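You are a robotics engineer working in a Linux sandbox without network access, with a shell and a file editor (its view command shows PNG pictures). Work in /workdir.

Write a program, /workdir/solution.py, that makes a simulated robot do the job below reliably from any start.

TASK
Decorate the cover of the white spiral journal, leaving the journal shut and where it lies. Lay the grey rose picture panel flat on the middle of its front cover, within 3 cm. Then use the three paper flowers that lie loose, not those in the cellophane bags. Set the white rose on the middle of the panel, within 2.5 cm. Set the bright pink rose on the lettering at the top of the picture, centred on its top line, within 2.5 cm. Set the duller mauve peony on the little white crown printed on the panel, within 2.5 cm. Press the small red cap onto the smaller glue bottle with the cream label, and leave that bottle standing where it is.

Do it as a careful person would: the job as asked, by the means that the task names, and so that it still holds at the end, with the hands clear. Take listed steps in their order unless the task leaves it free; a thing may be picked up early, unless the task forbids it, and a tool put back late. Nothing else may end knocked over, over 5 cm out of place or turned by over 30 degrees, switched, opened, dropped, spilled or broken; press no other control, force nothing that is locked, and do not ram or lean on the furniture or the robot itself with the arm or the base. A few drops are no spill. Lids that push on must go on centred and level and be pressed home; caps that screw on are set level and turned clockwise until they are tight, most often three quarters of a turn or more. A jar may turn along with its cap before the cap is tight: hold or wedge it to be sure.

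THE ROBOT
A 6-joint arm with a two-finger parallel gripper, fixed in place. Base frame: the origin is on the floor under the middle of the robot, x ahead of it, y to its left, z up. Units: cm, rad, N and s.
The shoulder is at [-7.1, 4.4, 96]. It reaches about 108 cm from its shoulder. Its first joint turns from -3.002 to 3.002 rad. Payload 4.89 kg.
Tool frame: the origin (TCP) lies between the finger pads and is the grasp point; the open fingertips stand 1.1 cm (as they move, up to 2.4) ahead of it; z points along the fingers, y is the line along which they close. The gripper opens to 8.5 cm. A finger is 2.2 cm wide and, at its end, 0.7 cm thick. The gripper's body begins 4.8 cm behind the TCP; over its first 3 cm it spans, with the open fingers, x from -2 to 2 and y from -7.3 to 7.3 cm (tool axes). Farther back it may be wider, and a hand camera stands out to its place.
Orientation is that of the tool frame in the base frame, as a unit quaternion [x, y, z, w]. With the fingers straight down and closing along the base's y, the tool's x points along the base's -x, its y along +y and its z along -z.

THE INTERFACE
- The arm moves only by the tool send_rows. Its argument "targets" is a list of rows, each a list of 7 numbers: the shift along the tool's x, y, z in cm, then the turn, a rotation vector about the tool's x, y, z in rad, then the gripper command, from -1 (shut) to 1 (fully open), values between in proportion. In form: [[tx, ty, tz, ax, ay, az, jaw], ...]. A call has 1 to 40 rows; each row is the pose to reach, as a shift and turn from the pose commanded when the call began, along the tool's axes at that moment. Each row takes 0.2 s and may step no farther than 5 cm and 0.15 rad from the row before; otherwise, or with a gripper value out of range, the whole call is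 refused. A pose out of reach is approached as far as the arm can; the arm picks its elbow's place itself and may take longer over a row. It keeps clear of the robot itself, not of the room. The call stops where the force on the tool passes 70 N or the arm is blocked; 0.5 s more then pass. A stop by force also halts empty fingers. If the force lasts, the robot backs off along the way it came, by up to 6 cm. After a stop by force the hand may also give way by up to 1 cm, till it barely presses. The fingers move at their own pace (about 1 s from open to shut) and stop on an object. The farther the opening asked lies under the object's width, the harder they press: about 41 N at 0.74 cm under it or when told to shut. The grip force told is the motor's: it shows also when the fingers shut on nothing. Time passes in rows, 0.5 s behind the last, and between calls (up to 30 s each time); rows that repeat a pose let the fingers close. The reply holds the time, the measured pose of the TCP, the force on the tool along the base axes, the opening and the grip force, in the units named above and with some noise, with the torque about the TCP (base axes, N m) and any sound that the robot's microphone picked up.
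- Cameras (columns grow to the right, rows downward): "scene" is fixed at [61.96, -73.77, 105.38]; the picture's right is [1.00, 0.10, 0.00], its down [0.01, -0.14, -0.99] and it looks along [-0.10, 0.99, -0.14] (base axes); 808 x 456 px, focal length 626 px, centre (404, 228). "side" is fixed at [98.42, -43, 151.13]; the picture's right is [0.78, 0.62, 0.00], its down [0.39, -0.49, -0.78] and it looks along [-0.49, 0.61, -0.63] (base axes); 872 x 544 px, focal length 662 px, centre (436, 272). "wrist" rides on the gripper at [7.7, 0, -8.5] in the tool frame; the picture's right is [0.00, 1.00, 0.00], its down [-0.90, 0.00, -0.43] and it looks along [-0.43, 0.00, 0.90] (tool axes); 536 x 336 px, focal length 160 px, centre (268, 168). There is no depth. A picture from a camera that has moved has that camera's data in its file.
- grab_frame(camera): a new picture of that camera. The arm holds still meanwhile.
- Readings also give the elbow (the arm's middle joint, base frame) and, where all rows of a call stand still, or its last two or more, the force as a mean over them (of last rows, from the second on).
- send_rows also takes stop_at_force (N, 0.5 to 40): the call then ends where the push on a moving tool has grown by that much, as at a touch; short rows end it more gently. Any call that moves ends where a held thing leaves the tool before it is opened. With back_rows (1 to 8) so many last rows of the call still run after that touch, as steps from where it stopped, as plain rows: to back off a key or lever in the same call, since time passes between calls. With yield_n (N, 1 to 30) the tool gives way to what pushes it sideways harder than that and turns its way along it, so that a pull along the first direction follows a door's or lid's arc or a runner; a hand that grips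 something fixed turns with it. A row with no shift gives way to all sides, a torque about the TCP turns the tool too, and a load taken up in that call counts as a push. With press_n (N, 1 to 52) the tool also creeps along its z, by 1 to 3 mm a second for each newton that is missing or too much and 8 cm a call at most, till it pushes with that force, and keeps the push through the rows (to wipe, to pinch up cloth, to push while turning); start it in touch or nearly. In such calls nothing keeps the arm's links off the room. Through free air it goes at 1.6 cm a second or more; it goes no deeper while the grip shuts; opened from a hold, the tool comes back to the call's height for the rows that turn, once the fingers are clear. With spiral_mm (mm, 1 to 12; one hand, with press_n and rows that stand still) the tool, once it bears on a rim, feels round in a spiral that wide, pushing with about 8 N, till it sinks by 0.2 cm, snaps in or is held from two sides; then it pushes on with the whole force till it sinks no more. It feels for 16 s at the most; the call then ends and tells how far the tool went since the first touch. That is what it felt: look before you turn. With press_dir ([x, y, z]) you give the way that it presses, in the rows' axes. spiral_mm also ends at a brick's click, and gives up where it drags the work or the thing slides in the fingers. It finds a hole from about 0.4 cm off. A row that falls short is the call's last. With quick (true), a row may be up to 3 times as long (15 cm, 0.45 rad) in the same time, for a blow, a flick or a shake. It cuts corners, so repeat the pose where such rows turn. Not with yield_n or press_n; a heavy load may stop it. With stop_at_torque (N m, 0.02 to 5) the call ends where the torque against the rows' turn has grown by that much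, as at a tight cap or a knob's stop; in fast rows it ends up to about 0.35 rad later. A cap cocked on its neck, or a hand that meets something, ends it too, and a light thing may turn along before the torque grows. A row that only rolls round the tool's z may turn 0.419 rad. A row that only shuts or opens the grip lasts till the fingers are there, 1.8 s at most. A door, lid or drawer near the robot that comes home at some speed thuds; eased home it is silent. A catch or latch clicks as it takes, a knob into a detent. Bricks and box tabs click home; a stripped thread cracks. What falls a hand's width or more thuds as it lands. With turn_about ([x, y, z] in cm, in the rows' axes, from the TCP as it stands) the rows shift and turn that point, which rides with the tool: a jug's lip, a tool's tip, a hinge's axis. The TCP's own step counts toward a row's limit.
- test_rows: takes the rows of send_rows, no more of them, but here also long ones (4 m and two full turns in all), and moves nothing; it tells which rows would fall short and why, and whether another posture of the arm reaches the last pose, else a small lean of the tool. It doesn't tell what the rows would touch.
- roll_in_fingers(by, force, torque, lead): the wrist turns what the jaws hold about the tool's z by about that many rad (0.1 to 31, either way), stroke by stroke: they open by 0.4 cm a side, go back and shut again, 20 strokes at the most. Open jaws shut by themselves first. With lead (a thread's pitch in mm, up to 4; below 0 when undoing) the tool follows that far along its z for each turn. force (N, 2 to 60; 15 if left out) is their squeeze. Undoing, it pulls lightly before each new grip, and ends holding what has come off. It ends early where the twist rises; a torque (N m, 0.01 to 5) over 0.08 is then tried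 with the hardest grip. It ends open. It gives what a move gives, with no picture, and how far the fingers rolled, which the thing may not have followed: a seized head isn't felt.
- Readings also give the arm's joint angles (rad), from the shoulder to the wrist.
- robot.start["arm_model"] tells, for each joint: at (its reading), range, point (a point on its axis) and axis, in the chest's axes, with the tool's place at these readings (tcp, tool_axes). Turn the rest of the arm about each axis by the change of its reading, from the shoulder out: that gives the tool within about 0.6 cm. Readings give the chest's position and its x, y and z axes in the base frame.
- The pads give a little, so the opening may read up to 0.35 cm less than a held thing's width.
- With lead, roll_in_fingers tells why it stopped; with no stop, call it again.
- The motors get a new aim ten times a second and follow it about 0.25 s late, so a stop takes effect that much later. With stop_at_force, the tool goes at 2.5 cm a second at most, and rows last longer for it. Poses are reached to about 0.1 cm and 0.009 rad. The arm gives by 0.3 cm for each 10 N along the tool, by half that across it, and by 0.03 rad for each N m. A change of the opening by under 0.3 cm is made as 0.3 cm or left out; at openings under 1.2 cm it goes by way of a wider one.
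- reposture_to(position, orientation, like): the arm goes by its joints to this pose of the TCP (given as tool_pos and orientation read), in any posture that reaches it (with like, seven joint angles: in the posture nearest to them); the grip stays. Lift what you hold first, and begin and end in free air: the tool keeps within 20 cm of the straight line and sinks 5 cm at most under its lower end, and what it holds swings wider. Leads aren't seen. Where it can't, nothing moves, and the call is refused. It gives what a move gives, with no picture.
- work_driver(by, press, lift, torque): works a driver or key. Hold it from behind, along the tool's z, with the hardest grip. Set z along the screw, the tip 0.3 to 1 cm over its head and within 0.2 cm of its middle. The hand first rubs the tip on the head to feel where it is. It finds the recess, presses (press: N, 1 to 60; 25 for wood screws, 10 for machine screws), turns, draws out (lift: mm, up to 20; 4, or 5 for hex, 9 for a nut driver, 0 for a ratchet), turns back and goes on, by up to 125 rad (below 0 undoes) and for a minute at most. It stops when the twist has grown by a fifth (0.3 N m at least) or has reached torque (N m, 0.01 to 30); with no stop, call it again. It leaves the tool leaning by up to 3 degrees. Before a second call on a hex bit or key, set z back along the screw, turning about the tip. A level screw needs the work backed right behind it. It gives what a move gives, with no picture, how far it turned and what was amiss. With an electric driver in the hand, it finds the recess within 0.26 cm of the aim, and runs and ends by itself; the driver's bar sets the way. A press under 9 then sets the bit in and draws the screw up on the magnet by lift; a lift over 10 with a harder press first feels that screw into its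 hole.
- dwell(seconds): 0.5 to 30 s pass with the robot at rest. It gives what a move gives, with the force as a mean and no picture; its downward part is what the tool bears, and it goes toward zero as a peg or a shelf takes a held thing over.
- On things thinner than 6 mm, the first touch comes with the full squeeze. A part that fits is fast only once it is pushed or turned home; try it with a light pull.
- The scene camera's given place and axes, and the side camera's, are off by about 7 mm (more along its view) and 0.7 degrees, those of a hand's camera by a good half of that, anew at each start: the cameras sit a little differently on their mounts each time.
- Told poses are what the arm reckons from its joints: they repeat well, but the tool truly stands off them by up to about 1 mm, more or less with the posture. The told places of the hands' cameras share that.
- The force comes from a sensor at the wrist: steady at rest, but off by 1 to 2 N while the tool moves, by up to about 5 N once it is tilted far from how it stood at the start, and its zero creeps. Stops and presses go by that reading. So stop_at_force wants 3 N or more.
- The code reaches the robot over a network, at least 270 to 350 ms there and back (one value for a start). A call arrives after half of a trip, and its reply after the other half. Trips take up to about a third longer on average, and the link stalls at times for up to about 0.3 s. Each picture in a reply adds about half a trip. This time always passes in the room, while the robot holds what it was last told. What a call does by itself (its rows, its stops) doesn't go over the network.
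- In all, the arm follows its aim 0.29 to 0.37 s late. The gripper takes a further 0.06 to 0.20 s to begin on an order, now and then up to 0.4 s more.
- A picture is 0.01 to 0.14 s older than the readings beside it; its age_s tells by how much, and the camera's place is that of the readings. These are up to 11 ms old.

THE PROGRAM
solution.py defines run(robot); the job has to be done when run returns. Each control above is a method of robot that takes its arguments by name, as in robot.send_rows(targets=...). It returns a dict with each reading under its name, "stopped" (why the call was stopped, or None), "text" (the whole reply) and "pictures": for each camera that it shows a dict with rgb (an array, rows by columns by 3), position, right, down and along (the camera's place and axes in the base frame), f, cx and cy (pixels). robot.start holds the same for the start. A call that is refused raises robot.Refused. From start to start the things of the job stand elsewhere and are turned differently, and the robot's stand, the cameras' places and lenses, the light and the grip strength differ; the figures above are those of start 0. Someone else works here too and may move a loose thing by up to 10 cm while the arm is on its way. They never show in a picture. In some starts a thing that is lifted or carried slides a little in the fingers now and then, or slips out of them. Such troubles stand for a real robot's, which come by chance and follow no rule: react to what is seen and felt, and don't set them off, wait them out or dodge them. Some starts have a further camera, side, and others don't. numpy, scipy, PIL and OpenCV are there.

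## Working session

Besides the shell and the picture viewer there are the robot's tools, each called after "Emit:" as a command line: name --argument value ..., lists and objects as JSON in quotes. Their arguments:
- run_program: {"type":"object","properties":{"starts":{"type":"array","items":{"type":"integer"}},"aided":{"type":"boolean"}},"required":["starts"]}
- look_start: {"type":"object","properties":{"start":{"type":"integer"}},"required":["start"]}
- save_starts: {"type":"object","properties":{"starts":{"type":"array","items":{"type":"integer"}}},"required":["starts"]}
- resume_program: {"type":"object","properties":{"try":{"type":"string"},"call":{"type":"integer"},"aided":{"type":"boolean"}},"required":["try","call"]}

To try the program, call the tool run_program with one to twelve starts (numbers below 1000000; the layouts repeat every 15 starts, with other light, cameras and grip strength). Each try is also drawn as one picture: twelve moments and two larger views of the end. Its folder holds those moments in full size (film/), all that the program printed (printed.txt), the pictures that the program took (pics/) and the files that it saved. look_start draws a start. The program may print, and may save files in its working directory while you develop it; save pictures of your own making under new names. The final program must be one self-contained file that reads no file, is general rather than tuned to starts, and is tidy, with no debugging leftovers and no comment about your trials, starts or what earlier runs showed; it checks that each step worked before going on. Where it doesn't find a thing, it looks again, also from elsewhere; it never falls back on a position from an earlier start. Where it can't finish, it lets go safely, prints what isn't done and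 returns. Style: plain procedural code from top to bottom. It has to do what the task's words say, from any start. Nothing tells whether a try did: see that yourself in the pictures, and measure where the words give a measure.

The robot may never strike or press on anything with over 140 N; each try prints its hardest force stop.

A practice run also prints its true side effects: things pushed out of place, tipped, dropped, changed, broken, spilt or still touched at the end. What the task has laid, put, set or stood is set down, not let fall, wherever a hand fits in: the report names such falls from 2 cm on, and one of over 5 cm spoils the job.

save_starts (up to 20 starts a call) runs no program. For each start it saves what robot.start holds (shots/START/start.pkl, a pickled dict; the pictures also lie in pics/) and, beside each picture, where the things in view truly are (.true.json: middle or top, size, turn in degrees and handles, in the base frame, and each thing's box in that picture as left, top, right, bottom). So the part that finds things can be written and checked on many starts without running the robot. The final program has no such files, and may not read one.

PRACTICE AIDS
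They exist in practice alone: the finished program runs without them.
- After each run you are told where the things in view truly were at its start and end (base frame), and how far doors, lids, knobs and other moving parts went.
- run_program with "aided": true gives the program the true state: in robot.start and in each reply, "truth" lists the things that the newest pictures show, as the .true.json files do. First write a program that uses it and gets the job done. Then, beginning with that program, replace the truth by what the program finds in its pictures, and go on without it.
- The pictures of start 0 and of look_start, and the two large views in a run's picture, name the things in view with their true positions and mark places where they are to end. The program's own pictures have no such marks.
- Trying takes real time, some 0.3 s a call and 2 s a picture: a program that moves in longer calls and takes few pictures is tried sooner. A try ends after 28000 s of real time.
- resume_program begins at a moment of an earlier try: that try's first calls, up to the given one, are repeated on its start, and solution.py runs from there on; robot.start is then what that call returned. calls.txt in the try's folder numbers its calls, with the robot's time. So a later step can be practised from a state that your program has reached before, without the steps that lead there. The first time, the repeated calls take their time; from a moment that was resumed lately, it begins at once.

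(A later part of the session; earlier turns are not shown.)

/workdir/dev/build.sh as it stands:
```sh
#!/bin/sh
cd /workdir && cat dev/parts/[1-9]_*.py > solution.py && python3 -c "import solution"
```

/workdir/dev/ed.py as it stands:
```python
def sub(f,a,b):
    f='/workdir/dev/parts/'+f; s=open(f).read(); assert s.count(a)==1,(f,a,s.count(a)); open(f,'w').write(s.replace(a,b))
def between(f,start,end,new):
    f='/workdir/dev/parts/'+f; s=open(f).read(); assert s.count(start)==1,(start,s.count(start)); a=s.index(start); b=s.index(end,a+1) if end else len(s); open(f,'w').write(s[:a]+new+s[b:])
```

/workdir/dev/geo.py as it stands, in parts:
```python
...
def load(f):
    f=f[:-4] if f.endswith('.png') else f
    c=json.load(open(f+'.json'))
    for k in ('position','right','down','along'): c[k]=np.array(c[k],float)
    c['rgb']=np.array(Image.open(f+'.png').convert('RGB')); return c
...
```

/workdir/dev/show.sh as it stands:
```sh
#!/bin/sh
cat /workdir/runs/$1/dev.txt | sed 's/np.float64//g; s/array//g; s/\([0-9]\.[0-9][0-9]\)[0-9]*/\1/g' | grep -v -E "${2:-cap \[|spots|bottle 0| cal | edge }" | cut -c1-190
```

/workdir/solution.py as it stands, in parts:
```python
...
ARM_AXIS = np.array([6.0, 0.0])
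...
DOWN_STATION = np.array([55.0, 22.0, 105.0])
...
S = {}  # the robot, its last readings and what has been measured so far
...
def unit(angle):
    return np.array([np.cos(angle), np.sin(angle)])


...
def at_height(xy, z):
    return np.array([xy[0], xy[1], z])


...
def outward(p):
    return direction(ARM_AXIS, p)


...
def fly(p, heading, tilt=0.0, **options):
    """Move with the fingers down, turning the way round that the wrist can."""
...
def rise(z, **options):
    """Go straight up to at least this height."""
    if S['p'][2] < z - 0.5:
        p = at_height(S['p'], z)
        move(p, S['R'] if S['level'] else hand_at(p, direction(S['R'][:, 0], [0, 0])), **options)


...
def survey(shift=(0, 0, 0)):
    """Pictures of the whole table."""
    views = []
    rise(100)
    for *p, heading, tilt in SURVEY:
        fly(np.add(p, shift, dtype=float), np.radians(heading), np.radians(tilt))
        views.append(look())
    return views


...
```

Emit:
save_starts --starts '[1000,1001,1002,1003,1004,1005,1006,1007,1008,1009,1010,1011,1012,1013,1014,1015,1016,1017,1018,1019]'

```text
shots/1000: start.pkl, pics/000_scene.true.json, pics/000_wrist.true.json, pics/000_side.true.json
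shots/1001: start.pkl, pics/000_scene.true.json, pics/000_wrist.true.json, pics/000_side.true.json
shots/1002: start.pkl, pics/000_scene.true.json, pics/000_wrist.true.json, pics/000_side.true.json
shots/1003: start.pkl, pics/000_scene.true.json, pics/000_wrist.true.json, pics/000_side.true.json
shots/1004: start.pkl, pics/000_scene.true.json, pics/000_wrist.true.json, pics/000_side.true.json
shots/1005: start.pkl, pics/000_scene.true.json, pics/000_wrist.true.json, pics/000_side.true.json
shots/1006: start.pkl, pics/000_scene.true.json, pics/000_wrist.true.json, pics/000_side.true.json
shots/1007: start.pkl, pics/000_scene.true.json, pics/000_wrist.true.json, pics/000_side.true.json
shots/1008: start.pkl, pics/000_scene.true.json, pics/000_wrist.true.json, pics/000_side.true.json
shots/1009: start.pkl, pics/000_scene.true.json, pics/000_wrist.true.json, pics/000_side.true.json
shots/1010: start.pkl, pics/000_scene.true.json, pics/000_wrist.true.json, pics/000_side.true.json
shots/1011: start.pkl, pics/000_scene.true.json, pics/000_wrist.true.json, pics/000_side.true.json
shots/1012: start.pkl, pics/000_scene.true.json, pics/000_wrist.true.json, pics/000_side.true.json
shots/1013: start.pkl, pics/000_scene.true.json, pics/000_wrist.true.json, pics/000_side.true.json
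shots/1014: start.pkl, pics/000_scene.true.json, pics/000_wrist.true.json, pics/000_side.true.json
shots/1015: start.pkl, pics/000_scene.true.json, pics/000_wrist.true.json, pics/000_side.true.json
shots/1016: start.pkl, pics/000_scene.true.json, pics/000_wrist.true.json, pics/000_side.true.json
shots/1017: start.pkl, pics/000_scene.true.json, pics/000_wrist.true.json, pics/000_side.true.json
shots/1018: start.pkl, pics/000_scene.true.json, pics/000_wrist.true.json, pics/000_side.true.json
shots/1019: start.pkl, pics/000_scene.true.json, pics/000_wrist.true.json, pics/000_side.true.json
```

Emit:
save_starts --starts '[1020,1021,1022,1023,1024,1025,1026,1027,1028,1029,1030,1031,1032,1033,1034,1035,1036,1037,1038,1039]'

```text
shots/1020: start.pkl, pics/000_scene.true.json, pics/000_wrist.true.json, pics/000_side.true.json
shots/1021: start.pkl, pics/000_scene.true.json, pics/000_wrist.true.json, pics/000_side.true.json
shots/1022: start.pkl, pics/000_scene.true.json, pics/000_wrist.true.json, pics/000_side.true.json
shots/1023: start.pkl, pics/000_scene.true.json, pics/000_wrist.true.json, pics/000_side.true.json
shots/1024: start.pkl, pics/000_scene.true.json, pics/000_wrist.true.json, pics/000_side.true.json
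shots/1025: start.pkl, pics/000_scene.true.json, pics/000_wrist.true.json, pics/000_side.true.json
shots/1026: start.pkl, pics/000_scene.true.json, pics/000_wrist.true.json, pics/000_side.true.json
shots/1027: start.pkl, pics/000_scene.true.json, pics/000_wrist.true.json, pics/000_side.true.json
shots/1028: start.pkl, pics/000_scene.true.json, pics/000_wrist.true.json, pics/000_side.true.json
shots/1029: start.pkl, pics/000_scene.true.json, pics/000_wrist.true.json, pics/000_side.true.json
shots/1030: start.pkl, pics/000_scene.true.json, pics/000_wrist.true.json, pics/000_side.true.json
shots/1031: start.pkl, pics/000_scene.true.json, pics/000_wrist.true.json, pics/000_side.true.json
shots/1032: start.pkl, pics/000_scene.true.json, pics/000_wrist.true.json, pics/000_side.true.json
shots/1033: start.pkl, pics/000_scene.true.json, pics/000_wrist.true.json, pics/000_side.true.json
shots/1034: start.pkl, pics/000_scene.true.json, pics/000_wrist.true.json, pics/000_side.true.json
shots/1035: start.pkl, pics/000_scene.true.json, pics/000_wrist.true.json, pics/000_side.true.json
shots/1036: start.pkl, pics/000_scene.true.json, pics/000_wrist.true.json, pics/000_side.true.json
shots/1037: start.pkl, pics/000_scene.true.json, pics/000_wrist.true.json, pics/000_side.true.json
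shots/1038: start.pkl, pics/000_scene.true.json, pics/000_wrist.true.json, pics/000_side.true.json
shots/1039: start.pkl, pics/000_scene.true.json, pics/000_wrist.true.json, pics/000_side.true.json
```

```bash
cd /workdir; python3 - <<'E'
import pickle,glob,numpy as np
out=[]
for f in sorted(glob.glob('shots/*/start.pkl'),key=lambda s:int(s.split('/')[1])):
    s=pickle.load(open(f,'rb'))
    p=np.array(s['tool_pos']); d=p[:2]-[6,0]
    out.append((round(np.degrees(np.arctan2(d[1],d[0]))), round(np.linalg.norm(d)), round(p[2]), f.split('/')[1], max(abs(np.array(s['orientation'])-[0,1,0,0])), s['gripper_width'], s['chest position'][2]))
out.sort()
print([o[:4] for o in out]); print(max(o[4] for o in out), min(o[5] for o in out), {round(o[6]) for o in out})
E
```

```text
[(-17, 50, 110, '5'), (-14, 47, 107, '1012'), (-11, 57, 108, '1027'), (-6, 47, 101, '1021'), (-4, 54, 100, '1038'), (-3, 50, 103, '1006'), (-1, 54, 104, '1002'), (0, 52, 100, '1037'), (4, 49, 106, '12'), (4, 49, 108, '3'), (6, 52, 110, '13'), (10, 50, 107, '1031'), (13, 50, 106, '1022'), (13, 50, 109, '4'), (14, 50, 106, '11'), (17, 54, 105, '6'), (17, 56, 102, '1014'), (21, 50, 106, '1016'), (24, 50, 109, '1009'), (24, 53, 101, '1008'), (27, 48, 108, '1005'), (27, 55, 105, '1007'), (29, 51, 110, '1017'), (33, 42, 108, '1024'), (35, 49, 110, '1015'), (39, 54, 104, '1028'), (39, 56, 102, '1010'), (40, 48, 106, '7'), (42, 53, 107, '1'), (43, 47, 109, '1039'), (44, 43, 108, '1035'), (46, 50, 102, '9'), (50, 54, 102, '1001'), (52, 39, 103, '1020'), (52, 41, 110, '1018'), (55, 52, 106, '1011'), (57, 53, 106, '1019'), (58, 51, 104, '8'), (58, 53, 106, '14'), (59, 60, 105, '1013'), (62, 48, 101, '1030'), (64, 47, 103, '1029'), (64, 57, 105, '1033'), (69, 59, 103, '1036'), (70, 45, 100, '1026'), (70, 54, 106, '1032'),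 (73, 41, 108, '1000'), (75, 46, 107, '1025'), (76, 60, 108, '10'), (77, 47, 105, '1023'), (77, 54, 101, '2'), (82, 56, 106, '1003'), (83, 63, 102, '1004'), (85, 46, 110, '1034'), (85, 57, 101, '0'), (85, 60, 104, '29')]
0.002 8.5 {96}
```

```bash
cd /workdir/dev; python3 - <<'E'
from ed import *
sub('5_steps', '''    """Pictures of the whole table."""
    views = []
    rise(100)
''', '''    """Pictures of the whole table; on the way there the arm stays stretched, clear of the post on its stand."""
    views = []
    rise(100)
    fly(at_height(ARM_AXIS + 55 * unit(outward(S['p'])), DOWN_STATION[2]), 0)
    fly(DOWN_STATION, 0)
''')
E
sh build.sh; grep -n "def survey" -A12 ../solution.py
```

```text
676:def survey(shift=(0, 0, 0)):
677-    """Pictures of the whole table."""
678-    views = []
679-    rise(100)
680-    for *p, heading, tilt in SURVEY:
681-        fly(np.add(p, shift, dtype=float), np.radians(heading), np.radians(tilt))
682-        views.append(look())
683-    return views
684-
685-
686-def views_round(xy):
687-    """Two pictures, turned against each other, of the table round a place."""
688-    views = []Traceback (most recent call last):
  File "<stdin>", line 2, in <module>
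  File "/workdir/dev/ed.py", line 2, in sub
    f='/workdir/dev/parts/'+f; s=open(f).read(); assert s.count(a)==1,(f,a,s.count(a)); open(f,'w').write(s.replace(a,b))
                                 ~~~~^^^
FileNotFoundError: [Errno 2] No such file or directory: '/workdir/dev/parts/5_steps'
```

```bash
cd /workdir/dev; python3 - <<'E'
from ed import *
sub('5_steps.py', '''    """Pictures of the whole table."""
    views = []
    rise(100)
''', '''    """Pictures of the whole table; on the way there the arm stays stretched, clear of the post on its stand."""
    views = []
    rise(100)
    fly(at_height(ARM_AXIS + 55 * unit(outward(S['p'])), DOWN_STATION[2]), 0)
    fly(DOWN_STATION, 0)
''')
E
sh build.sh; grep -n "def survey" -A12 ../solution.py; sh show.sh 045_start25 | cut -c1-170 | head -150
```

```text
676:def survey(shift=(0, 0, 0)):
677-    """Pictures of the whole table; on the way there the arm stays stretched, clear of the post on its stand."""
678-    views = []
679-    rise(100)
680-    fly(at_height(ARM_AXIS + 55 * unit(outward(S['p'])), DOWN_STATION[2]), 0)
681-    fly(DOWN_STATION, 0)
682-    for *p, heading, tilt in SURVEY:
683-        fly(np.add(p, shift, dtype=float), np.radians(heading), np.radians(tilt))
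684-        views.append(look())
685-    return views
686-
687-
688-def views_round(xy):
   31  cover [0.54, 0.65, 0.51, 0.53, 0.53, 0.55, 0.62, 0.77] [95.93 22.03] -0.1
   46  cover [0.83] [96.05 22.08] -0.8
   46  panel 0.92 [46.13 53.86] -0.1
   57  panel 0.92 [46.08 53.97] -0.4
   65  touch [49.1  53.96 77.34] expected [49.08 53.97 77.55] 
   65  panel 0.86 [46.07 54.05] -0.2
   74  slid [30.7 54. ] 0.01 [33.76 54.   77.35] [1.9, -0.6, 4.4] None  
   78  panel 0.92 [32.76 54.05] 0.2
   86  touch [35.79 54.08 77.36] expected [35.76 54.05 77.34] 
   86  panel 0.86 [32.7  54.06] 1.1
   91  slid [30.7 54.1] -0.0 [33.88 54.11 77.34] [2.5, -0.4, 5.2] None  
   95  panel 0.92 [30.88 54.1 ] -0.2
  114    hold panel [24.92 52.75 75.08] 0.13 25.3 
  119    hold panel [28.45 52.7  83.47] 0.13 24.9 
  124    hold panel [44.92 27.51 83.9 ] 0.13 24.9 
  128    hold panel [76.35 27.52 85.12] 0.13 25.3 
  132    hold panel [85.28 20.32 84.95] 0.13 24.7 
  135    hold panel [91.37 20.26 85.  ] 0.13 24.7 
  138    hold panel [91.37 20.25 82.67] 0.13 24.7 
  173  panel 0.83 [95.82 21.44] 0.3
  173   white rose [([82.9, 37.5], 0.48), ([82.8, 37.5], 0.5), ([82.9, 37.5], 0.69)] of 3
  183    head (([-0.1 , -0.06]), 1.67, 0.91, 1.02)
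  187    head (([-0.05, -0.19]), 1.66, 0.59, 1.05)
  189    head (([-0.26, -0.3 ]), 1.61, 0.62, 1.05)
  189  grasp white rose [82.84 37.54 77.94] 50 [-0.2, 0.0, 0.1] 
  195    close 3.25 0.1 3.33
  201    close 2.93 0.3 2.91
  208    close 2.61 1.5 2.68
  212    hold white rose [82.84 37.53 77.93] 2.68 1.9 
  218    hold white rose [82.85 37.51 82.26] 2.68 1.6 
  227    hold white rose [95.86 21.46 82.7 ] 2.68 1.6 
  234    hold white rose [95.97 21.36 80.28] 2.68 1.8 
  246  change 0.65 [[96.0, 21.5]] far 0.05
  246  goal [96.12 21.44] 
  246   pink rose [([83.7, 40.8], 0.44), ([83.7, 40.7], 0.49), ([83.7, 40.7], 0.55)] of 3
  256    head (([-0.11, -0.19]), 1.67, 1.0, 1.2)
  261    head (([-0.05, -0.23]), 1.68, 0.91, 1.23)
  263    head (([-0.07, -0.27]), 1.66, 0.91, 1.24)
  263  grasp pink rose [83.7  40.83 77.89] 88 [-0.1, 0.0, 0.2] 
  269    close 3.21 0.1 3.25
  275    close 2.89 1.0 2.83
  279    hold pink rose [83.71 40.83 77.92] 2.83 0.8 
  286    hold pink rose [83.69 40.81 82.23] 2.83 1.2 
  293    hold pink rose [100.11  21.34  83.02] 2.83 1.4 
  300    hold pink rose [100.08  21.35  80.5 ] 2.83 0.9 
  313  change 0.74 [[100.6, 21.8]] far 0.05
  313  goal [100.72  21.47] 
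  313   mauve peony [([60.5, 42.6], 0.64), ([60.4, 42.7], 0.79), ([60.3, 42.6], 0.83)] of 3
  323    head (([ 0.02, -0.04]), 1.56, 1.0, 1.11)
  328    head (([-0.58,  0.02]), 1.87, 0.53, 0.98)
  329    head (([-0.72,  0.15]), 1.81, 0.56, 0.98)
  329  grasp mauve peony [60.29 42.64 77.92] -16 [0.0, -0.3, -0.3] 
  336    close 2.85 0.0 2.83
  342    close 2.53 0.0 2.52
  348    close 2.21 0.0 2.24
  354    close 1.89 0.0 1.92
  365    LOST mauve peony [60.29 42.64 77.93] 1.51 0.1 
  365 TROUBLE the mauve peony is not in the fingers
  388  change 0.01 [] far 0.01
  388  goal [92.49 19.02] 
  397   mauve peony [([65.7, 40.0], 0.12), ([65.7, 39.9], 0.56)] of 3
  404    head (([-0.07, -0.08]), 1.48, 0.97, 1.11)
  408    head (([ 0.18, -0.05]), 1.6, 0.88, 1.12)
  410    head (([ 0.27, -0.08]), 1.78, 0.66, 1.13)
  410  grasp mauve peony [65.68 39.93 77.89] -17 [0.6, -0.1, 0.0] 
  416    close 2.85 0.0 2.89
  423    close 2.53 0.8 2.55
  429    close 2.21 2.0 2.29
  433    hold mauve peony [65.65 39.97 77.96] 2.29 2.2 
  439    hold mauve peony [65.64 39.93 82.26] 2.29 2.5 
  448    hold mauve peony [92.38 19.02 82.63] 2.29 2.3 
  454    hold mauve peony [92.47 19.02 80.22] 2.29 2.3 
  465  change 0.43 [[92.7, 19.3]] far 0.01
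  465  goal [92.49 19.02] 
  483  bottle axis [37.5  -8.13] 0.01 
  492  cap at {'xy': ([49.05, -5.00]), 'z': (75.52), 'lying': np.False_, 'heading': (1.46)} 
  520  cap touch [37.49 -8.12 87.13] [-0.3, -0.2, -0.9] True 
  521  cap press [37.6  -8.13 87.1 ] [0.0, 1.2, 6.9] 1.2 False
  535  capped {'xy': ([37.62 , -8.09]), 'z': (85.19), 'lying': np.False_, 'heading': (-1.81)}  
```

Emit:
run_program --starts '[29,1034,1000,1020,1012,1027]'

```text
start 29: the program ran to its end; ended at 466 s after 268 calls; force stops 0; side effects: none; picture: runs/052_start29/film.png
truly, at the start (base frame, cm): rose picture panel middle [38.9, 59.9, 75.1], turned -90.0 degrees; front of the white journal top [96.0, 26.2, 77.0], turned -90.0 degrees; full-blown white paper rose middle [82.9, 42.5, 76.0], turned -90.0 degrees; full-blown pink paper rose middle [83.7, 45.8, 76.0], turned -90.0 degrees; back of the picture panel, along its top edge top [44.3, 59.9, 75.0], turned 90.0 degrees; paper peony middle [67.1, 44.8, 76.0], turned -90.0 degrees; lower right corner of the picture panel top [35.3, 57.1, 75.1], turned -90.0 degrees; paper glue bottle middle [40.9, 17.5, 80.6], turned 85.0 degrees
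truly, at the end (base frame, cm): rose picture panel middle [96.0, 26.4, 77.1], turned -90.0 degrees; front of the white journal top [96.0, 26.2, 77.0], turned -90.0 degrees; full-blown white paper rose middle [96.4, 26.4, 78.0], turned -128.0 degrees; full-blown pink paper rose middle [100.9, 26.4, 78.0], turned -163.0 degrees; back of the picture panel, along its top edge top [101.4, 26.4, 77.0], turned 90.0 degrees; paper peony middle [92.7, 22.1, 78.0], turned -92.0 degrees; lower right corner of the picture panel top [92.4, 23.6, 77.2], turned -90.0 degrees; paper glue bottle middle [41.1, 17.5, 80.6], turned 85.0 degrees; red nozzle cap middle [41.1, 17.5, 85.7], turned -63.0 degrees; card sheet middle [70.9, 26.1, 75.2], its own corners [[56.7, 36.8, 75.2], [57.2, 14.8, 75.2], [85.2, 15.4, 75.2], [84.6, 37.4, 75.2]], 100% lying open; ivory paper rosebud middle [70.6, 2.4, 75.7], turned -12.0 degrees; small pale pink paper rose middle [72.8, 2.8, 75.9], turned -120.0 degrees; small pale pink paper rose middle [71.6, -0.1, 75.9], turned 89.0 degrees; gold stud middle [65.1, -7.9, 75.4], turned -90.0 degrees; small pale pink paper rose middle [74.6, 3.8, 76.4], turned 119.0 degrees; pale pink paper rosebud middle [73.9, 0.8, 75.8], turned 155.0 degrees
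truly, parts that move: white journal cover turns from 0 (shut) to 180 (open) degrees: -0 at the start, -0 to -0 on the way, -0 at the end; first chipboard page of the white journal turns from 0 (shut) to 180 (open) degrees: -0 at the start, -0 to -0 on the way, -0 at the end; second chipboard page of the white journal turns from 0 (shut) to 180 (open) degrees: -0 at the start, -0 to -0 on the way, -0 at the end; third chipboard page of the white journal turns from 0 (shut) to 180 (open) degrees: -0 at the start, -0 to -0 on the way, -0 at the end; fourth chipboard page of the white journal turns from 0 (shut) to 180 (open) degrees: -0 at the start, -0 to -0 on the way, -0 at the end; fifth chipboard page of the white journal turns from 0 (shut) to 180 (open) degrees: -0 at the start, -0 to -0 on the way, -0 at the end; sixth chipboard page of the white journal turns from 0 (shut) to 180 (open) degrees: -0 at the start, -0 to -0 on the way, -0 at the end; seventh chipboard page of the white journal turns from 0 (shut) to 180 (open) degrees: -0 at the start, -0 to -0 on the way, -0 at the end
All done.

start 1034: the program ran to its end; ended at 695 s after 427 calls; force stops 0; side effects: full-blown pink paper rose was let fall 3 cm into its place; picture: runs/052_start1034/film.png
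truly, at the start (base frame, cm): rose picture panel middle [38.9, 59.9, 75.1], turned -90.0 degrees; front of the white journal top [96.0, 26.2, 77.0], turned -90.0 degrees; full-blown white paper rose middle [82.9, 42.5, 76.0], turned -90.0 degrees; full-blown pink paper rose middle [83.7, 45.8, 76.0], turned -90.0 degrees; back of the picture panel, along its top edge top [44.3, 59.9, 75.0], turned 90.0 degrees; paper peony middle [67.1, 44.8, 76.0], turned -90.0 degrees; lower right corner of the picture panel top [35.3, 57.1, 75.1], turned -90.0 degrees; paper glue bottle middle [40.9, 17.5, 80.6], turned 85.0 degrees
truly, at the end (base frame, cm): rose picture panel middle [95.9, 26.5, 77.1], turned -90.0 degrees; front of the white journal top [96.0, 26.2, 77.0], turned -90.0 degrees; full-blown white paper rose middle [96.4, 26.6, 78.0], turned -125.0 degrees; full-blown pink paper rose middle [100.8, 27.3, 78.0], turned 158.0 degrees; back of the picture panel, along its top edge top [101.3, 26.5, 77.0], turned 90.0 degrees; paper peony middle [92.5, 22.1, 78.0], turned -91.0 degrees; lower right corner of the picture panel top [92.3, 23.7, 77.2], turned -90.0 degrees; paper glue bottle middle [41.1, 17.4, 80.6], turned 85.0 degrees; red nozzle cap middle [41.1, 17.4, 85.7], turned -63.0 degrees; card sheet middle [70.9, 26.1, 75.2], its own corners [[56.7, 36.8, 75.2], [57.2, 14.8, 75.2], [85.2, 15.4, 75.2], [84.6, 37.4, 75.2]], 100% lying open; ivory paper rosebud middle [70.6, 2.4, 75.7], turned -12.0 degrees; small pale pink paper rose middle [72.8, 2.8, 75.9], turned -120.0 degrees; small pale pink paper rose middle [71.6, -0.1, 75.9], turned 89.0 degrees; small pale pink paper rose middle [74.6, 3.8, 76.4], turned 119.0 degrees; pale pink paper rosebud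 middle [73.9, 0.8, 75.8], turned 155.0 degrees; small ivory paper rose middle [76.3, 4.6, 75.8], turned 30.0 degrees
truly, parts that move: white journal cover turns from 0 (shut) to 180 (open) degrees: -0 at the start, -0 to -0 on the way, -0 at the end; second chipboard page of the white journal turns from 0 (shut) to 180 (open) degrees: -0 at the start, -0 to -0 on the way, -0 at the end; third chipboard page of the white journal turns from 0 (shut) to 180 (open) degrees: -0 at the start, -0 to -0 on the way, -0 at the end; fourth chipboard page of the white journal turns from 0 (shut) to 180 (open) degrees: -0 at the start, -0 to -0 on the way, -0 at the end; fifth chipboard page of the white journal turns from 0 (shut) to 180 (open) degrees: -0 at the start, -0 to -0 on the way, -0 at the end; sixth chipboard page of the white journal turns from 0 (shut) to 180 (open) degrees: -0 at the start, -0 to -0 on the way, -0 at the end; seventh chipboard page of the white journal turns from 0 (shut) to 180 (open) degrees: -0 at the start, -0 to -0 on the way, -0 at the end; eighth chipboard page of the white journal turns from 0 (shut) to 180 (open) degrees: -0 at the start, -0 to -0 on the way, -0 at the end
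Trouble: the white rose is not in the fingers
Trouble: the pink rose is not in the fingers
Trouble: the pink rose is not between the fingers
Trouble: the pink rose is not between the fingers
Trouble: the pink rose is not between the fingers
Trouble: the pink rose is not in the fingers
All done.

start 1000: the program ran to its end; ended at 896 s after 552 calls; force stops 0; side effects: none; picture: runs/052_start1000/film.png
truly, at the start (base frame, cm): rose picture panel middle [46.0, 54.0, 75.1], turned -90.0 degrees; front of the white journal top [96.0, 21.2, 77.0], turned -90.0 degrees; full-blown white paper rose middle [82.9, 37.5, 76.0], turned -90.0 degrees; full-blown pink paper rose middle [83.7, 40.8, 76.0], turned -90.0 degrees; back of the picture panel, along its top edge top [51.4, 54.0, 75.0], turned 90.0 degrees; paper peony middle [60.4, 40.8, 76.0], turned -90.0 degrees; lower right corner of the picture panel top [42.4, 51.2, 75.1], turned -90.0 degrees; paper glue bottle middle [37.5, -8.1, 80.6], turned 132.0 degrees
truly, at the end (base frame, cm): rose picture panel middle [95.8, 21.4, 77.1], turned -90.0 degrees; front of the white journal top [96.0, 21.2, 77.0], turned -90.0 degrees; full-blown white paper rose middle [96.3, 21.2, 78.0], turned -124.0 degrees; full-blown pink paper rose middle [101.2, 21.6, 78.0], turned 179.0 degrees; back of the picture panel, along its top edge top [101.2, 21.4, 77.0], turned 90.0 degrees; paper peony middle [93.3, 17.1, 78.0], turned -71.0 degrees; lower right corner of the picture panel top [92.2, 18.6, 77.2], turned -90.0 degrees; paper glue bottle middle [37.5, -8.1, 80.6], turned 132.0 degrees; red nozzle cap middle [43.9, -26.5, 75.4], turned -88.0 degrees; bone folder middle [59.5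, -43.3, 75.2], turned 82.0 degrees; tacky glue bottle middle [72.0, -28.0, 81.5], turned 85.0 degrees; eraser middle [70.0, -43.5, 75.6], turned -70.0 degrees; small pale pink paper rose middle [71.6, -5.1, 75.9], turned 89.0 degrees; ivory paper rosebud middle [70.6, -2.6, 75.7], turned -12.0 degrees; small pale pink paper rose middle [75.0, -6.2, 75.9], turned 96.0 degrees; pale pink paper rosebud middle [73.9, -4.2, 75.8], turned 155.0 degrees
truly, parts that move: white journal cover turns from 0 (shut) to 180 (open) degrees: -0 at the start, -0 to -0 on the way, -0 at the end; first chipboard page of the white journal turns from 0 (shut) to 180 (open) degrees: -0 at the start, -0 to -0 on the way, -0 at the end; second chipboard page of the white journal turns from 0 (shut) to 180 (open) degrees: -0 at the start, -0 to -0 on the way, -0 at the end; third chipboard page of the white journal turns from 0 (shut) to 180 (open) degrees: -0 at the start, -0 to -0 on the way, -0 at the end; fourth chipboard page of the white journal turns from 0 (shut) to 180 (open) degrees: -0 at the start, -0 to -0 on the way, -0 at the end; fifth chipboard page of the white journal turns from 0 (shut) to 180 (open) degrees: -0 at the start, -0 to -0 on the way, -0 at the end; sixth chipboard page of the white journal turns from 0 (shut) to 180 (open) degrees: -0 at the start, -0 to -0 on the way, -0 at the end; seventh chipboard page of the white journal turns from 0 (shut) to 180 (open) degrees: -0 at the start, -0 to -0 on the way, -0 at the end
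Trouble: the pink rose is not in the fingers
Trouble: the mauve peony is not in the fingers
Trouble: the cap is not in the fingers
Trouble: the cap is not between the fingers
Trouble: the cap is not between the fingers
Trouble: the cap is not between the fingers
Trouble: the cap is not between the fingers
Trouble: the cap is not between the fingers
Trouble: the cap is not between the fingers
Not done: cap

start 1020: the program ran to its end; ended at 468 s after 280 calls; force stops 0; side effects: none; picture: runs/052_start1020/film.png
truly, at the start (base frame, cm): rose picture panel middle [37.4, 58.8, 75.1], turned -90.0 degrees; front of the white journal top [91.0, 26.2, 77.0], turned -90.0 degrees; full-blown white paper rose middle [77.9, 42.5, 76.0], turned -90.0 degrees; full-blown pink paper rose middle [78.7, 45.8, 76.0], turned -90.0 degrees; back of the picture panel, along its top edge top [42.8, 58.8, 75.0], turned 90.0 degrees; paper peony middle [58.5, 41.4, 76.0], turned -90.0 degrees; lower right corner of the picture panel top [33.8, 56.0, 75.1], turned -90.0 degrees; paper glue bottle middle [34.7, 12.8, 80.6], turned 157.0 degrees; red nozzle cap middle [44.0, 0.0, 76.4], turned -90.0 degrees
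truly, at the end (base frame, cm): rose picture panel middle [91.0, 26.5, 77.1], turned -90.0 degrees; front of the white journal top [91.0, 26.2, 77.0], turned -90.0 degrees; full-blown white paper rose middle [91.4, 26.6, 78.0], turned -95.0 degrees; full-blown pink paper rose middle [95.9, 26.7, 78.0], turned -177.0 degrees; back of the picture panel, along its top edge top [96.3, 26.5, 77.0], turned 90.0 degrees; paper peony middle [87.6, 22.3, 78.0], turned -91.0 degrees; lower right corner of the picture panel top [87.3, 23.7, 77.2], turned -90.0 degrees; paper glue bottle middle [34.7, 12.9, 80.6], turned 156.0 degrees; red nozzle cap middle [34.7, 12.9, 85.7], turned 175.0 degrees; ivory paper rosebud middle [65.6, 2.4, 75.7], turned -12.0 degrees; card sheet middle [65.9, 26.1, 75.2], its own corners [[51.7, 36.8, 75.2], [52.2, 14.8, 75.2], [80.2, 15.4, 75.2], [79.6, 37.4, 75.2]], 100% lying open; small pale pink paper rose middle [66.6, -0.1, 75.9], turned 89.0 degrees; small pale pink paper rose middle [67.8, 2.8, 75.9], turned -120.0 degrees; small pale pink paper rose middle [69.6, 3.8, 76.4], turned 119.0 degrees; pale pink paper rosebud middle [68.9, 0.8, 75.8], turned 155.0 degrees; small ivory paper rose middle [71.3, 4.6, 75.8], turned 30.0 degrees
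truly, parts that move: white journal cover turns from 0 (shut) to 180 (open) degrees: -0 at the start, -0 to -0 on the way, -0 at the end; first chipboard page of the white journal turns from 0 (shut) to 180 (open) degrees: -0 at the start, -0 to -0 on the way, -0 at the end; second chipboard page of the white journal turns from 0 (shut) to 180 (open) degrees: -0 at the start, -0 to -0 on the way, -0 at the end; third chipboard page of the white journal turns from 0 (shut) to 180 (open) degrees: -0 at the start, -0 to -0 on the way, -0 at the end; fourth chipboard page of the white journal turns from 0 (shut) to 180 (open) degrees: -0 at the start, -0 to -0 on the way, -0 at the end; fifth chipboard page of the white journal turns from 0 (shut) to 180 (open) degrees: -0 at the start, -0 to -0 on the way, -0 at the end; sixth chipboard page of the white journal turns from 0 (shut) to 180 (open) degrees: -0 at the start, -0 to -0 on the way, -0 at the end; seventh chipboard page of the white journal turns from 0 (shut) to 180 (open) degrees: -0 at the start, -0 to -0 on the way, -0 at the end
All done.

start 1012: the program ran to its end; ended at 464 s after 275 calls; force stops 0; side effects: none; picture: runs/052_start1012/film.png
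truly, at the start (base frame, cm): rose picture panel middle [40.1, 54.9, 75.1], turned -90.0 degrees; front of the white journal top [96.0, 21.2, 77.0], turned -90.0 degrees; full-blown white paper rose middle [82.9, 37.5, 76.0], turned -90.0 degrees; full-blown pink paper rose middle [83.7, 40.8, 76.0], turned -90.0 degrees; back of the picture panel, along its top edge top [45.5, 54.9, 75.0], turned 90.0 degrees; paper peony middle [92.4, 37.4, 76.0], turned -90.0 degrees; lower right corner of the picture panel top [36.5, 52.1, 75.1], turned -90.0 degrees; paper glue bottle middle [31.0, 13.0, 80.6], turned -178.0 degrees; red nozzle cap middle [49.0, -5.0, 76.4], turned -90.0 degrees; gold stud middle [65.1, -12.9, 75.4], turned -90.0 degrees; small pale pink paper rose middle [71.6, -5.1, 75.9], turned 89.0 degrees; tacky glue bottle middle [72.0, -28.0, 81.5], turned 85.0 degrees; ivory paper rosebud middle [70.6, -2.6, 75.7], turned -12.0 degrees; small pale pink paper rose middle [72.8, -2.2, 75.9], turned -120.0 degrees; pale pink paper rosebud middle [73.9, -4.2, 75.8], turned 155.0 degrees; small pale pink paper rose middle [75.0, -6.2, 75.9], turned 96.0 degrees
truly, at the end (base frame, cm): rose picture panel middle [95.9, 21.4, 77.1], turned -90.0 degrees; front of the white journal top [96.0, 21.2, 77.0], turned -90.0 degrees; full-blown white paper rose middle [96.2, 21.3, 78.0], turned -128.0 degrees; full-blown pink paper rose middle [101.0, 21.4, 78.0], turned 176.0 degrees; back of the picture panel, along its top edge top [101.3, 21.5, 77.0], turned 90.0 degrees; paper peony middle [91.6, 17.1, 78.0], turned -113.0 degrees; lower right corner of the picture panel top [92.3, 18.6, 77.2], turned -90.0 degrees; paper glue bottle middle [31.0,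 13.1, 80.6], turned -178.0 degrees; red nozzle cap middle [31.0, 13.1, 85.7], turned -63.0 degrees
truly, parts that move: white journal cover turns from 0 (shut) to 180 (open) degrees: -0 at the start, -0 to -0 on the way, -0 at the end; first chipboard page of the white journal turns from 0 (shut) to 180 (open) degrees: -0 at the start, -0 to -0 on the way, -0 at the end; second chipboard page of the white journal turns from 0 (shut) to 180 (open) degrees: -0 at the start, -0 to -0 on the way, -0 at the end; third chipboard page of the white journal turns from 0 (shut) to 180 (open) degrees: -0 at the start, -0 to -0 on the way, -0 at the end; fourth chipboard page of the white journal turns from 0 (shut) to 180 (open) degrees: -0 at the start, -0 to -0 on the way, -0 at the end; fifth chipboard page of the white journal turns from 0 (shut) to 180 (open) degrees: -0 at the start, -0 to -0 on the way, -0 at the end; sixth chipboard page of the white journal turns from 0 (shut) to 180 (open) degrees: -0 at the start, -0 to -0 on the way, -0 at the end; seventh chipboard page of the white journal turns from 0 (shut) to 180 (open) degrees: -0 at the start, -0 to -0 on the way, -0 at the end
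All done.

start 1027: the program ran to its end; ended at 460 s after 268 calls; force stops 0; side effects: none; picture: runs/052_start1027/film.png
truly, at the start (base frame, cm): rose picture panel middle [40.1, 54.9, 75.1], turned -90.0 degrees; front of the white journal top [96.0, 21.2, 77.0], turned -90.0 degrees; full-blown white paper rose middle [82.9, 37.5, 76.0], turned -90.0 degrees; full-blown pink paper rose middle [83.7, 40.8, 76.0], turned -90.0 degrees; back of the picture panel, along its top edge top [45.5, 54.9, 75.0], turned 90.0 degrees; paper peony middle [92.4, 37.4, 76.0], turned -90.0 degrees; lower right corner of the picture panel top [36.5, 52.1, 75.1], turned -90.0 degrees; paper glue bottle middle [31.0, 13.0, 80.6], turned -178.0 degrees; lamp shade middle [94.2, -21.5, 106.4], turned to 0.0 degrees (shut -35.0, open 20.0); small pale pink paper rose middle [71.6, -5.1, 75.9], turned 89.0 degrees; tacky glue bottle middle [72.0, -28.0, 81.5], turned 85.0 degrees; ivory paper rosebud middle [70.6, -2.6, 75.7], turned -12.0 degrees; small pale pink paper rose middle [75.0, -6.2, 75.9], turned 96.0 degrees; small pale pink paper rose middle [72.8, -2.2, 75.9], turned -120.0 degrees; pale pink paper rosebud middle [73.9, -4.2, 75.8], turned 155.0 degrees; red nozzle cap middle [49.0, -5.0, 76.4], turned -90.0 degrees
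truly, at the end (base frame, cm): rose picture panel middle [96.0, 21.4, 77.1], turned -89.0 degrees; front of the white journal top [96.0, 21.2, 77.0], turned -90.0 degrees; full-blown white paper rose middle [96.3, 21.4, 78.0], turned -137.0 degrees; full-blown pink paper rose middle [100.9, 21.8, 78.0], turned -170.0 degrees; back of the picture panel, along its top edge top [101.4, 21.5, 77.0], turned 91.0 degrees; paper peony middle [91.9, 16.9, 78.0], turned -112.0 degrees; lower right corner of the picture panel top [92.4, 18.6, 77.2], turned -89.0 degrees; paper glue bottle middle [31.0, 13.0, 80.6], turned -178.0 degrees; red nozzle cap middle [31.0, 13.0, 85.7], turned -64.0 degrees
truly, parts that move: lamp shade turns from -35 (shut) to 20 (open) degrees: 0 at the start, 0 to 0 on the way, 0 at the end; white journal cover turns from 0 (shut) to 180 (open) degrees: -0 at the start, -0 to -0 on the way, -0 at the end; first chipboard page of the white journal turns from 0 (shut) to 180 (open) degrees: -0 at the start, -0 to -0 on the way, -0 at the end; second chipboard page of the white journal turns from 0 (shut) to 180 (open) degrees: -0 at the start, -0 to -0 on the way, -0 at the end; third chipboard page of the white journal turns from 0 (shut) to 180 (open) degrees: -0 at the start, -0 to -0 on the way, -0 at the end; fourth chipboard page of the white journal turns from 0 (shut) to 180 (open) degrees: -0 at the start, -0 to -0 on the way, -0 at the end; fifth chipboard page of the white journal turns from 0 (shut) to 180 (open) degrees: -0 at the start, -0 to -0 on the way, -0 at the end; sixth chipboard page of the white journal turns from 0 (shut) to 180 (open) degrees: -0 at the start, -0 to -0 on the way, -0 at the end
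All done.
```

```bash
cd /workdir/dev; sh show.sh 052_start1000 'close|head' | cut -c1-200 | sed -n '/bottle axis/,$p'; grep -n "" ../runs/052_start1000/dev.txt | grep -E "spots| cap \[" | cut -c1-260 | head -40
```

```text
  508  bottle axis [37.54 -8.27] 0.01 
  508   cap [([49.0, -5.1], 1.5, [0.3, -0.1]), ([49.2, -5.1], 1.7, [0.0, 0.5]), ([49.2, -5.0], 2.1, [-0.2, 1.2]), ([49.1, -5.1], 2.8, [-0.8, 3.1]), ([49.1, -5.2], 3.0, [0.7, 1.9])]
  517   cap [([49.0, -5.0], 1.8, [-0.3, 0.7]), ([49.2, -5.0], 1.7, [0.4, 0.2]), ([57.6, -59.4], 2.2, [0.0, -0.7])]
  520    spots [([49.14, -5.01, 76.03], 2.36)]
  521    spots [([49.05, -5.03, 76.03], 2.74)]
  526    hold cap [49.08 -5.16 77.95] 1.2 41.9 
  530    hold cap [49.12 -5.15 90.71] 1.2 41.5 
  532 STOP [46.9  -5.78 90.68] 0.0 32.7 stopped in row 4: the held thing left the tool; the commanded pose is now the measured one
  533    LOST cap [46.9  -5.78 90.67] 0.0 32.3 
  533 TROUBLE the cap is not in the fingers
  544   bottle 0.41 [37.2 -8.2] 2.0 next 0.17
  552   cap [([46.3, -14.6], 2.0, [0.2, 0.7]), ([44.9, -11.7], 1.9, [0.3, 1.1])]
  552  capped None  
  567   bottle 0.43 [37.2 -8.2] 3.0 next 0.05
  567  bottle axis [37.53 -8.26] 0.00 
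  573   cap [([51.9, -14.0], 3.0, [0.7, 3.0]), ([51.8, -14.3], 3.2, [0.6, 2.4])]
  581   cap [([51.9, -14.5], 3.1, [0.6, 2.5]), ([52.3, -14.5], 3.2, [0.4, 2.3])]
  587    spots [([51.87, -14.95, 76.03], 2.75)]
  598    hold cap [ 52.26 -13.98  77.85] 1.2 18.3 
  610    hold cap [ 44.34 -26.26  78.55] 1.2 19.7 
  615    hold cap [ 44.25 -26.24  78.56] 1.2 19.2 
  616  set [ 44.26 -26.26  77.92] [0.1, 1.2, 0.5] 2.66 
  619  open 
  621  open 
  622  left 
  631   cap [([44.3, -26.4], 3.2, [3.7, -0.2]), ([44.2, -26.7], 3.1, [2.8, -0.0])]
  638   cap [([56.7, -56.6], 1.8, [0.0, -0.2]), ([44.1, -26.8], 3.2, [2.8, 0.1]), ([44.1, -26.5], 3.4, [3.1, -0.1])]
  643    spots [([43.47, -26.63, 76.03], 2.78)]
  643 TROUBLE the cap is not between the fingers
  651   bottle 0.41 [37.2 -8.2] 2.0 next 0.15
  659   cap [([41.0, -22.9], 2.3, [1.0, -0.1])]
  659  capped None  
  674   bottle 0.43 [37.4 -8.6] 3.0 next 0.05
  674  bottle axis [37.55 -8.27] 0.02 
  681   cap [([44.2, -26.5], 3.2, [3.8, -0.2]), ([44.1, -26.6], 3.2, [3.2, 0.1])]
  688   cap [([56.7, -56.6], 1.7, [0.0, -0.2]), ([44.1, -26.8], 3.2, [2.4, 0.1]), ([44.1, -26.5], 3.3, [3.2, -0.1])]
  692    spots [([43.46, -26.65, 76.03], 2.79)]
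  692 TROUBLE the cap is not between the fingers
  701   bottle 0.42 [37.2 -8.2] 2.0 next 0.15
  708   cap [([41.0, -22.9], 2.3, [0.9, -0.1])]
  708  capped None  
  724   bottle 0.43 [37.2 -8.2] 3.0 next 0.05
  724  bottle axis [37.52 -8.27] 0.00 
  731   cap [([44.3, -26.5], 3.1, [3.0, -0.0]), ([44.1, -26.6], 3.2, [2.5, -0.1])]
  738   cap [([56.8, -56.6], 1.7, [0.0, -0.1]), ([44.1, -26.8], 3.2, [2.5, 0.1]), ([44.0, -26.5], 3.4, [3.4, -0.1])]
  743    spots [([43.46, -26.64, 76.03], 2.76)]
  743 TROUBLE the cap is not between the fingers
  751   bottle 0.42 [37.2 -8.2] 2.0 next 0.16
  759   cap [([41.0, -22.9], 2.3, [1.1, -0.1])]
  759  capped None  
  774   bottle 0.43 [37.2 -8.2] 3.0 next 0.05
  774  bottle axis [37.52 -8.25] 0.00 
  781   cap [([44.2, -26.5], 3.3, [2.6, -0.1]), ([44.1, -26.7], 3.1, [2.2, -0.0])]
  788   cap [([56.7, -56.5], 1.6, [0.0, -0.2]), ([44.1, -26.8], 3.2, [2.6, 0.0]), ([44.1, -26.5], 3.3, [3.1, -0.1])]
  792    spots [([43.53, -26.64, 76.03], 2.77), ([69.28, -42.98, 76.03], 2.35)]
  792 TROUBLE the cap is not between the fingers
  801   bottle 0.41 [37.2 -8.2] 2.0 next 0.15
  809   cap [([41.0, -22.9], 2.4, [0.9, -0.1])]
  809  capped None  
  824   bottle 0.43 [37.4 -8.6] 3.0 next 0.05
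  824  bottle axis [37.53 -8.26] 0.00 
  831   cap [([44.3, -26.5], 3.3, [2.7, -0.2]), ([44.1, -26.6], 3.2, [2.8, -0.1])]
  838   cap [([56.8, -56.5], 1.6, [0.0, -0.2]), ([44.1, -26.8], 3.1, [2.8, 0.0]), ([44.1, -26.5], 3.4, [2.2, -0.1])]
  843    spots [([43.47, -26.63, 76.03], 2.81)]
  843 TROUBLE the cap is not between the fingers
  851   bottle 0.42 [37.2 -8.2] 2.0 next 0.16
  859   cap [([41.0, -22.9], 2.3, [0.9, -0.1])]
  859  capped None  
  874   bottle 0.43 [37.2 -8.2] 3.0 next 0.05
  874  bottle axis [37.53 -8.28] 0.00 
  881   cap [([44.2, -26.5], 3.3, [2.3, -0.0]), ([44.1, -26.7], 3.2, [2.6, -0.0])]
  888   cap [([56.8, -56.7], 1.8, [0.0, -0.0]), ([44.1, -26.8], 3.2, [2.4, 0.0]), ([44.1, -26.5], 3.3, [3.0, -0.0])]
  894    spots [([43.51, -26.62, 76.03], 2.79)]
  894 TROUBLE the cap is not between the fingers
89:  508   cap [([49.0, -5.1], 1.5, [0.3, -0.1]), ([49.2, -5.1], 1.7, [0.0, 0.5]), ([49.2, -5.0], 2.1, [-0.2, 1.2]), ([49.1, -5.1], 2.8, [-0.8, 3.1]), ([49.1, -5.2], 3.0, [0.7, 1.9])]
90:  517   cap [([49.0, -5.0], 1.8, [-0.3, 0.7]), ([49.2, -5.0], 1.7, [0.4, 0.2]), ([57.6, -59.4], 2.2, [0.0, -0.7])]
92:  520    spots [([49.14, -5.01, 76.03], 2.36)]
93:  521    spots [([49.05, -5.03, 76.03], 2.74)]
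94:  526    hold cap [49.08 -5.16 77.95] 1.2 41.9 
95:  530    hold cap [49.12 -5.15 90.71] 1.2 41.5 
97:  533    LOST cap [46.9  -5.78 90.67] 0.0 32.3 
100:  552   cap [([46.3, -14.6], 2.0, [0.2, 0.7]), ([44.9, -11.7], 1.9, [0.3, 1.1])]
104:  573   cap [([51.9, -14.0], 3.0, [0.7, 3.0]), ([51.8, -14.3], 3.2, [0.6, 2.4])]
105:  581   cap [([51.9, -14.5], 3.1, [0.6, 2.5]), ([52.3, -14.5], 3.2, [0.4, 2.3])]
107:  587    spots [([51.87, -14.95, 76.03], 2.75)]
108:  598    hold cap [ 52.26 -13.98  77.85] 1.2 18.3 
109:  610    hold cap [ 44.34 -26.26  78.55] 1.2 19.7 
110:  615    hold cap [ 44.25 -26.24  78.56] 1.2 19.2 
115:  631   cap [([44.3, -26.4], 3.2, [3.7, -0.2]), ([44.2, -26.7], 3.1, [2.8, -0.0])]
116:  638   cap [([56.7, -56.6], 1.8, [0.0, -0.2]), ([44.1, -26.8], 3.2, [2.8, 0.1]), ([44.1, -26.5], 3.4, [3.1, -0.1])]
118:  643    spots [([43.47, -26.63, 76.03], 2.78)]
121:  659   cap [([41.0, -22.9], 2.3, [1.0, -0.1])]
125:  681   cap [([44.2, -26.5], 3.2, [3.8, -0.2]), ([44.1, -26.6], 3.2, [3.2, 0.1])]
126:  688   cap [([56.7, -56.6], 1.7, [0.0, -0.2]), ([44.1, -26.8], 3.2, [2.4, 0.1]), ([44.1, -26.5], 3.3, [3.2, -0.1])]
128:  692    spots [([43.46, -26.65, 76.03], 2.79)]
131:  708   cap [([41.0, -22.9], 2.3, [0.9, -0.1])]
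135:  731   cap [([44.3, -26.5], 3.1, [3.0, -0.0]), ([44.1, -26.6], 3.2, [2.5, -0.1])]
136:  738   cap [([56.8, -56.6], 1.7, [0.0, -0.1]), ([44.1, -26.8], 3.2, [2.5, 0.1]), ([44.0, -26.5], 3.4, [3.4, -0.1])]
138:  743    spots [([43.46, -26.64, 76.03], 2.76)]
141:  759   cap [([41.0, -22.9], 2.3, [1.1, -0.1])]
145:  781   cap [([44.2, -26.5], 3.3, [2.6, -0.1]), ([44.1, -26.7], 3.1, [2.2, -0.0])]
146:  788   cap [([56.7, -56.5], 1.6, [0.0, -0.2]), ([44.1, -26.8], 3.2, [2.6, 0.0]), ([44.1, -26.5], 3.3, [3.1, -0.1])]
148:  792    spots [([43.53, -26.64, 76.03], 2.77), ([69.28, -42.98, 76.03], 2.35)]
151:  809   cap [([41.0, -22.9], 2.4, [0.9, -0.1])]
155:  831   cap [([44.3, -26.5], 3.3, [2.7, -0.2]), ([44.1, -26.6], 3.2, [2.8, -0.1])]
156:  838   cap [([56.8, -56.5], 1.6, [0.0, -0.2]), ([44.1, -26.8], 3.1, [2.8, 0.0]), ([44.1, -26.5], 3.4, [2.2, -0.1])]
158:  843    spots [([43.47, -26.63, 76.03], 2.81)]
161:  859   cap [([41.0, -22.9], 2.3, [0.9, -0.1])]
165:  881   cap [([44.2, -26.5], 3.3, [2.3, -0.0]), ([44.1, -26.7], 3.2, [2.6, -0.0])]
166:  888   cap [([56.8, -56.7], 1.8, [0.0, -0.0]), ([44.1, -26.8], 3.2, [2.4, 0.0]), ([44.1, -26.5], 3.3, [3.0, -0.0])]
168:  894    spots [([43.51, -26.62, 76.03], 2.79)]
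```

```bash
cd /workdir/dev; sh show.sh 052_start1034 'hold panel' | cut -c1-170 | sed -n '/white rose/,/bottle axis/p'
```

```text
  162   white rose [([82.9, 42.6], 0.49), ([82.8, 42.6], 0.57), ([82.9, 42.5], 0.62)] of 4
  172    head (([-0.08, -0.09]), 1.66, 0.88, 1.01)
  176    head (([-0.09, -0.2 ]), 1.63, 0.84, 1.01)
  178    head (([-0.12, -0.3 ]), 1.66, 0.81, 1.02)
  178  grasp white rose [82.88 42.57 77.86] 53 [-0.5, 0.7, -0.2] 
  184    close 3.25 0.0 3.2
  190    close 2.93 0.9 2.95
  194    hold white rose [82.89 42.57 77.88] 2.95 0.5 
  200    hold white rose [82.89 42.59 82.27] 2.92 0.5 
  203 STOP [95.85 26.41 82.74] 2.92 0.0 stopped in row 7: the held thing left the tool; the commanded pose is now the measured one
  213    LOST white rose [95.86 26.39 82.74] 2.6 0.1 
  213 TROUBLE the white rose is not in the fingers
  233  change 0.53 [[92.9, 30.2]] far 0.53
  233  goal [96.28 26.53] 
  246  grasp white rose [92.79 30.12 79.88] 19 [-0.9, -0.1, 0.2] 
  251    close 3.25 0.0 3.2
  257    close 2.93 0.2 2.95
  263    close 2.61 2.0 2.65
  267    hold white rose [92.79 30.12 79.89] 2.65 1.8 
  273    hold white rose [92.77 30.12 82.29] 2.65 1.6 
  279    hold white rose [96.01 26.46 82.72] 2.65 2.4 
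  285    hold white rose [95.92 26.42 80.36] 2.65 1.4 
  298  change 0.46 [[96.2, 26.6]] far 0.02
  298  goal [96.28 26.53] 
  298   pink rose [([83.7, 45.8], 0.45), ([83.7, 45.8], 0.48)] of 2
  307    head (([-0.06, -0.23]), 1.7, 1.0, 1.18)
  313    head (([ 0.02, -0.3 ]), 1.72, 0.97, 1.19)
  314    head (([ 0.08, -0.31]), 1.72, 0.88, 1.24)
  314  grasp pink rose [83.73 45.78 77.98] 106 [-1.1, 0.0, -0.3] 
  321    close 3.21 0.1 3.25
  327    close 2.89 0.2 2.92
  333    close 2.57 1.6 2.55
  337    hold pink rose [83.75 45.8  78.04] 2.55 2.1 
  343    hold pink rose [83.71 45.79 82.29] 2.55 2.3 
  346 STOP [93.93 33.48 82.81] 2.48 0.1 stopped in row 8: the held thing left the tool; the commanded pose is now the measured one
  356    LOST pink rose [93.92 33.49 82.81] 2.2 0.0 
  356 TROUBLE the pink rose is not in the fingers
  378  change 0.02 [] far 0.02
  378  goal [100.88  26.56] 
  387   pink rose [([90.2, 38.6], 0.67), ([90.3, 38.6], 0.57)] of 2
  393    head (([-0.14, -0.13]), 1.65, 1.0, 1.18)
  397    head (([-0.15, -0.44]), 1.57, 0.78, 1.23)
  399    head (([-0.12, -1.04]), 1.54, 0.56, 1.25)
  399 TROUBLE the pink rose is not between the fingers
  412  change 0.03 [] far 0.03
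  412  goal [100.88  26.56] 
  421   pink rose [([90.2, 38.7], 0.64), ([90.2, 38.6], 0.66)] of 2
  427    head (([-0.09, -0.12]), 1.66, 1.0, 1.18)
  431    head (([-0.2 , -0.47]), 1.58, 0.72, 1.26)
  433    head (([-0.02, -1.09]), 1.59, 0.59, 1.25)
  433 TROUBLE the pink rose is not between the fingers
  446  change 0.01 [] far 0.01
  446  goal [100.88  26.56] 
  455   pink rose [([90.2, 38.7], 0.66), ([90.2, 38.6], 0.66)] of 2
  461    head (([-0.08, -0.16]), 1.69, 0.97, 1.19)
  465    head (([-0.15, -0.54]), 1.56, 0.78, 1.22)
  467    head (([-0.14, -0.89]), 1.5, 0.72, 1.28)
  467 TROUBLE the pink rose is not between the fingers
  480  change 0.05 [] far 0.05
  480  goal [100.88  26.56] 
  488   pink rose [([90.2, 38.6], 0.64), ([90.2, 38.6], 0.64)] of 2
  495    head (([-0.08, -0.12]), 1.65, 1.0, 1.18)
  499    head (([-0.18, -0.41]), 1.6, 0.78, 1.24)
  501    head (([-0.17, -0.82]), 1.56, 0.75, 1.26)
  501  grasp pink rose [90.08 38.59 78.13] 76 [-0.3, 0.2, 0.2] 
  507    close 3.21 0.1 3.25
  513    close 2.89 0.8 2.92
  517    hold pink rose [90.1  38.58 78.05] 2.92 1.1 
  523    hold pink rose [90.09 38.59 82.28] 2.92 0.7 
  536    LOST pink rose [100.01  26.33  83.06] 2.6 0.1 
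  536 TROUBLE the pink rose is not in the fingers
  558  change 0.67 [[100.6, 27.6]] far 0.12
  558  goal [100.88  26.56] 
  558   mauve peony [([67.2, 46.8], 0.72), ([67.2, 46.6], 0.71), ([67.0, 46.7], 0.75)] of 4
  568    head (([-0.03, -0.06]), 1.49, 1.0, 1.09)
  571    head (([0.13, 0.12]), 1.6, 0.97, 1.1)
  573    head (([0.11, 0.09]), 1.63, 0.94, 1.11)
  573  grasp mauve peony [67.11 46.72 77.97] 37 [-0.8, -0.2, 0.2] 
  579    close 2.85 0.3 2.85
  585    close 2.53 1.3 2.52
  589    hold mauve peony [67.11 46.72 78.01] 2.52 0.9 
  595    hold mauve peony [67.12 46.69 82.25] 2.52 0.8 
  603    hold mauve peony [92.61 24.1  82.65] 2.52 0.7 
  610    hold mauve peony [92.62 24.08 80.21] 2.52 1.2 
  624  change 0.46 [[92.9, 24.3]] far 0.04
  624  goal [92.64 24.11] 
  624   bottle 0.44 [40.8 17.8] 3.0 next 0.19
  643   bottle 0.36 [40.8 17.2] 3.0 next 0.04
  643  bottle axis [40.95 17.5 ] 0.01 
```

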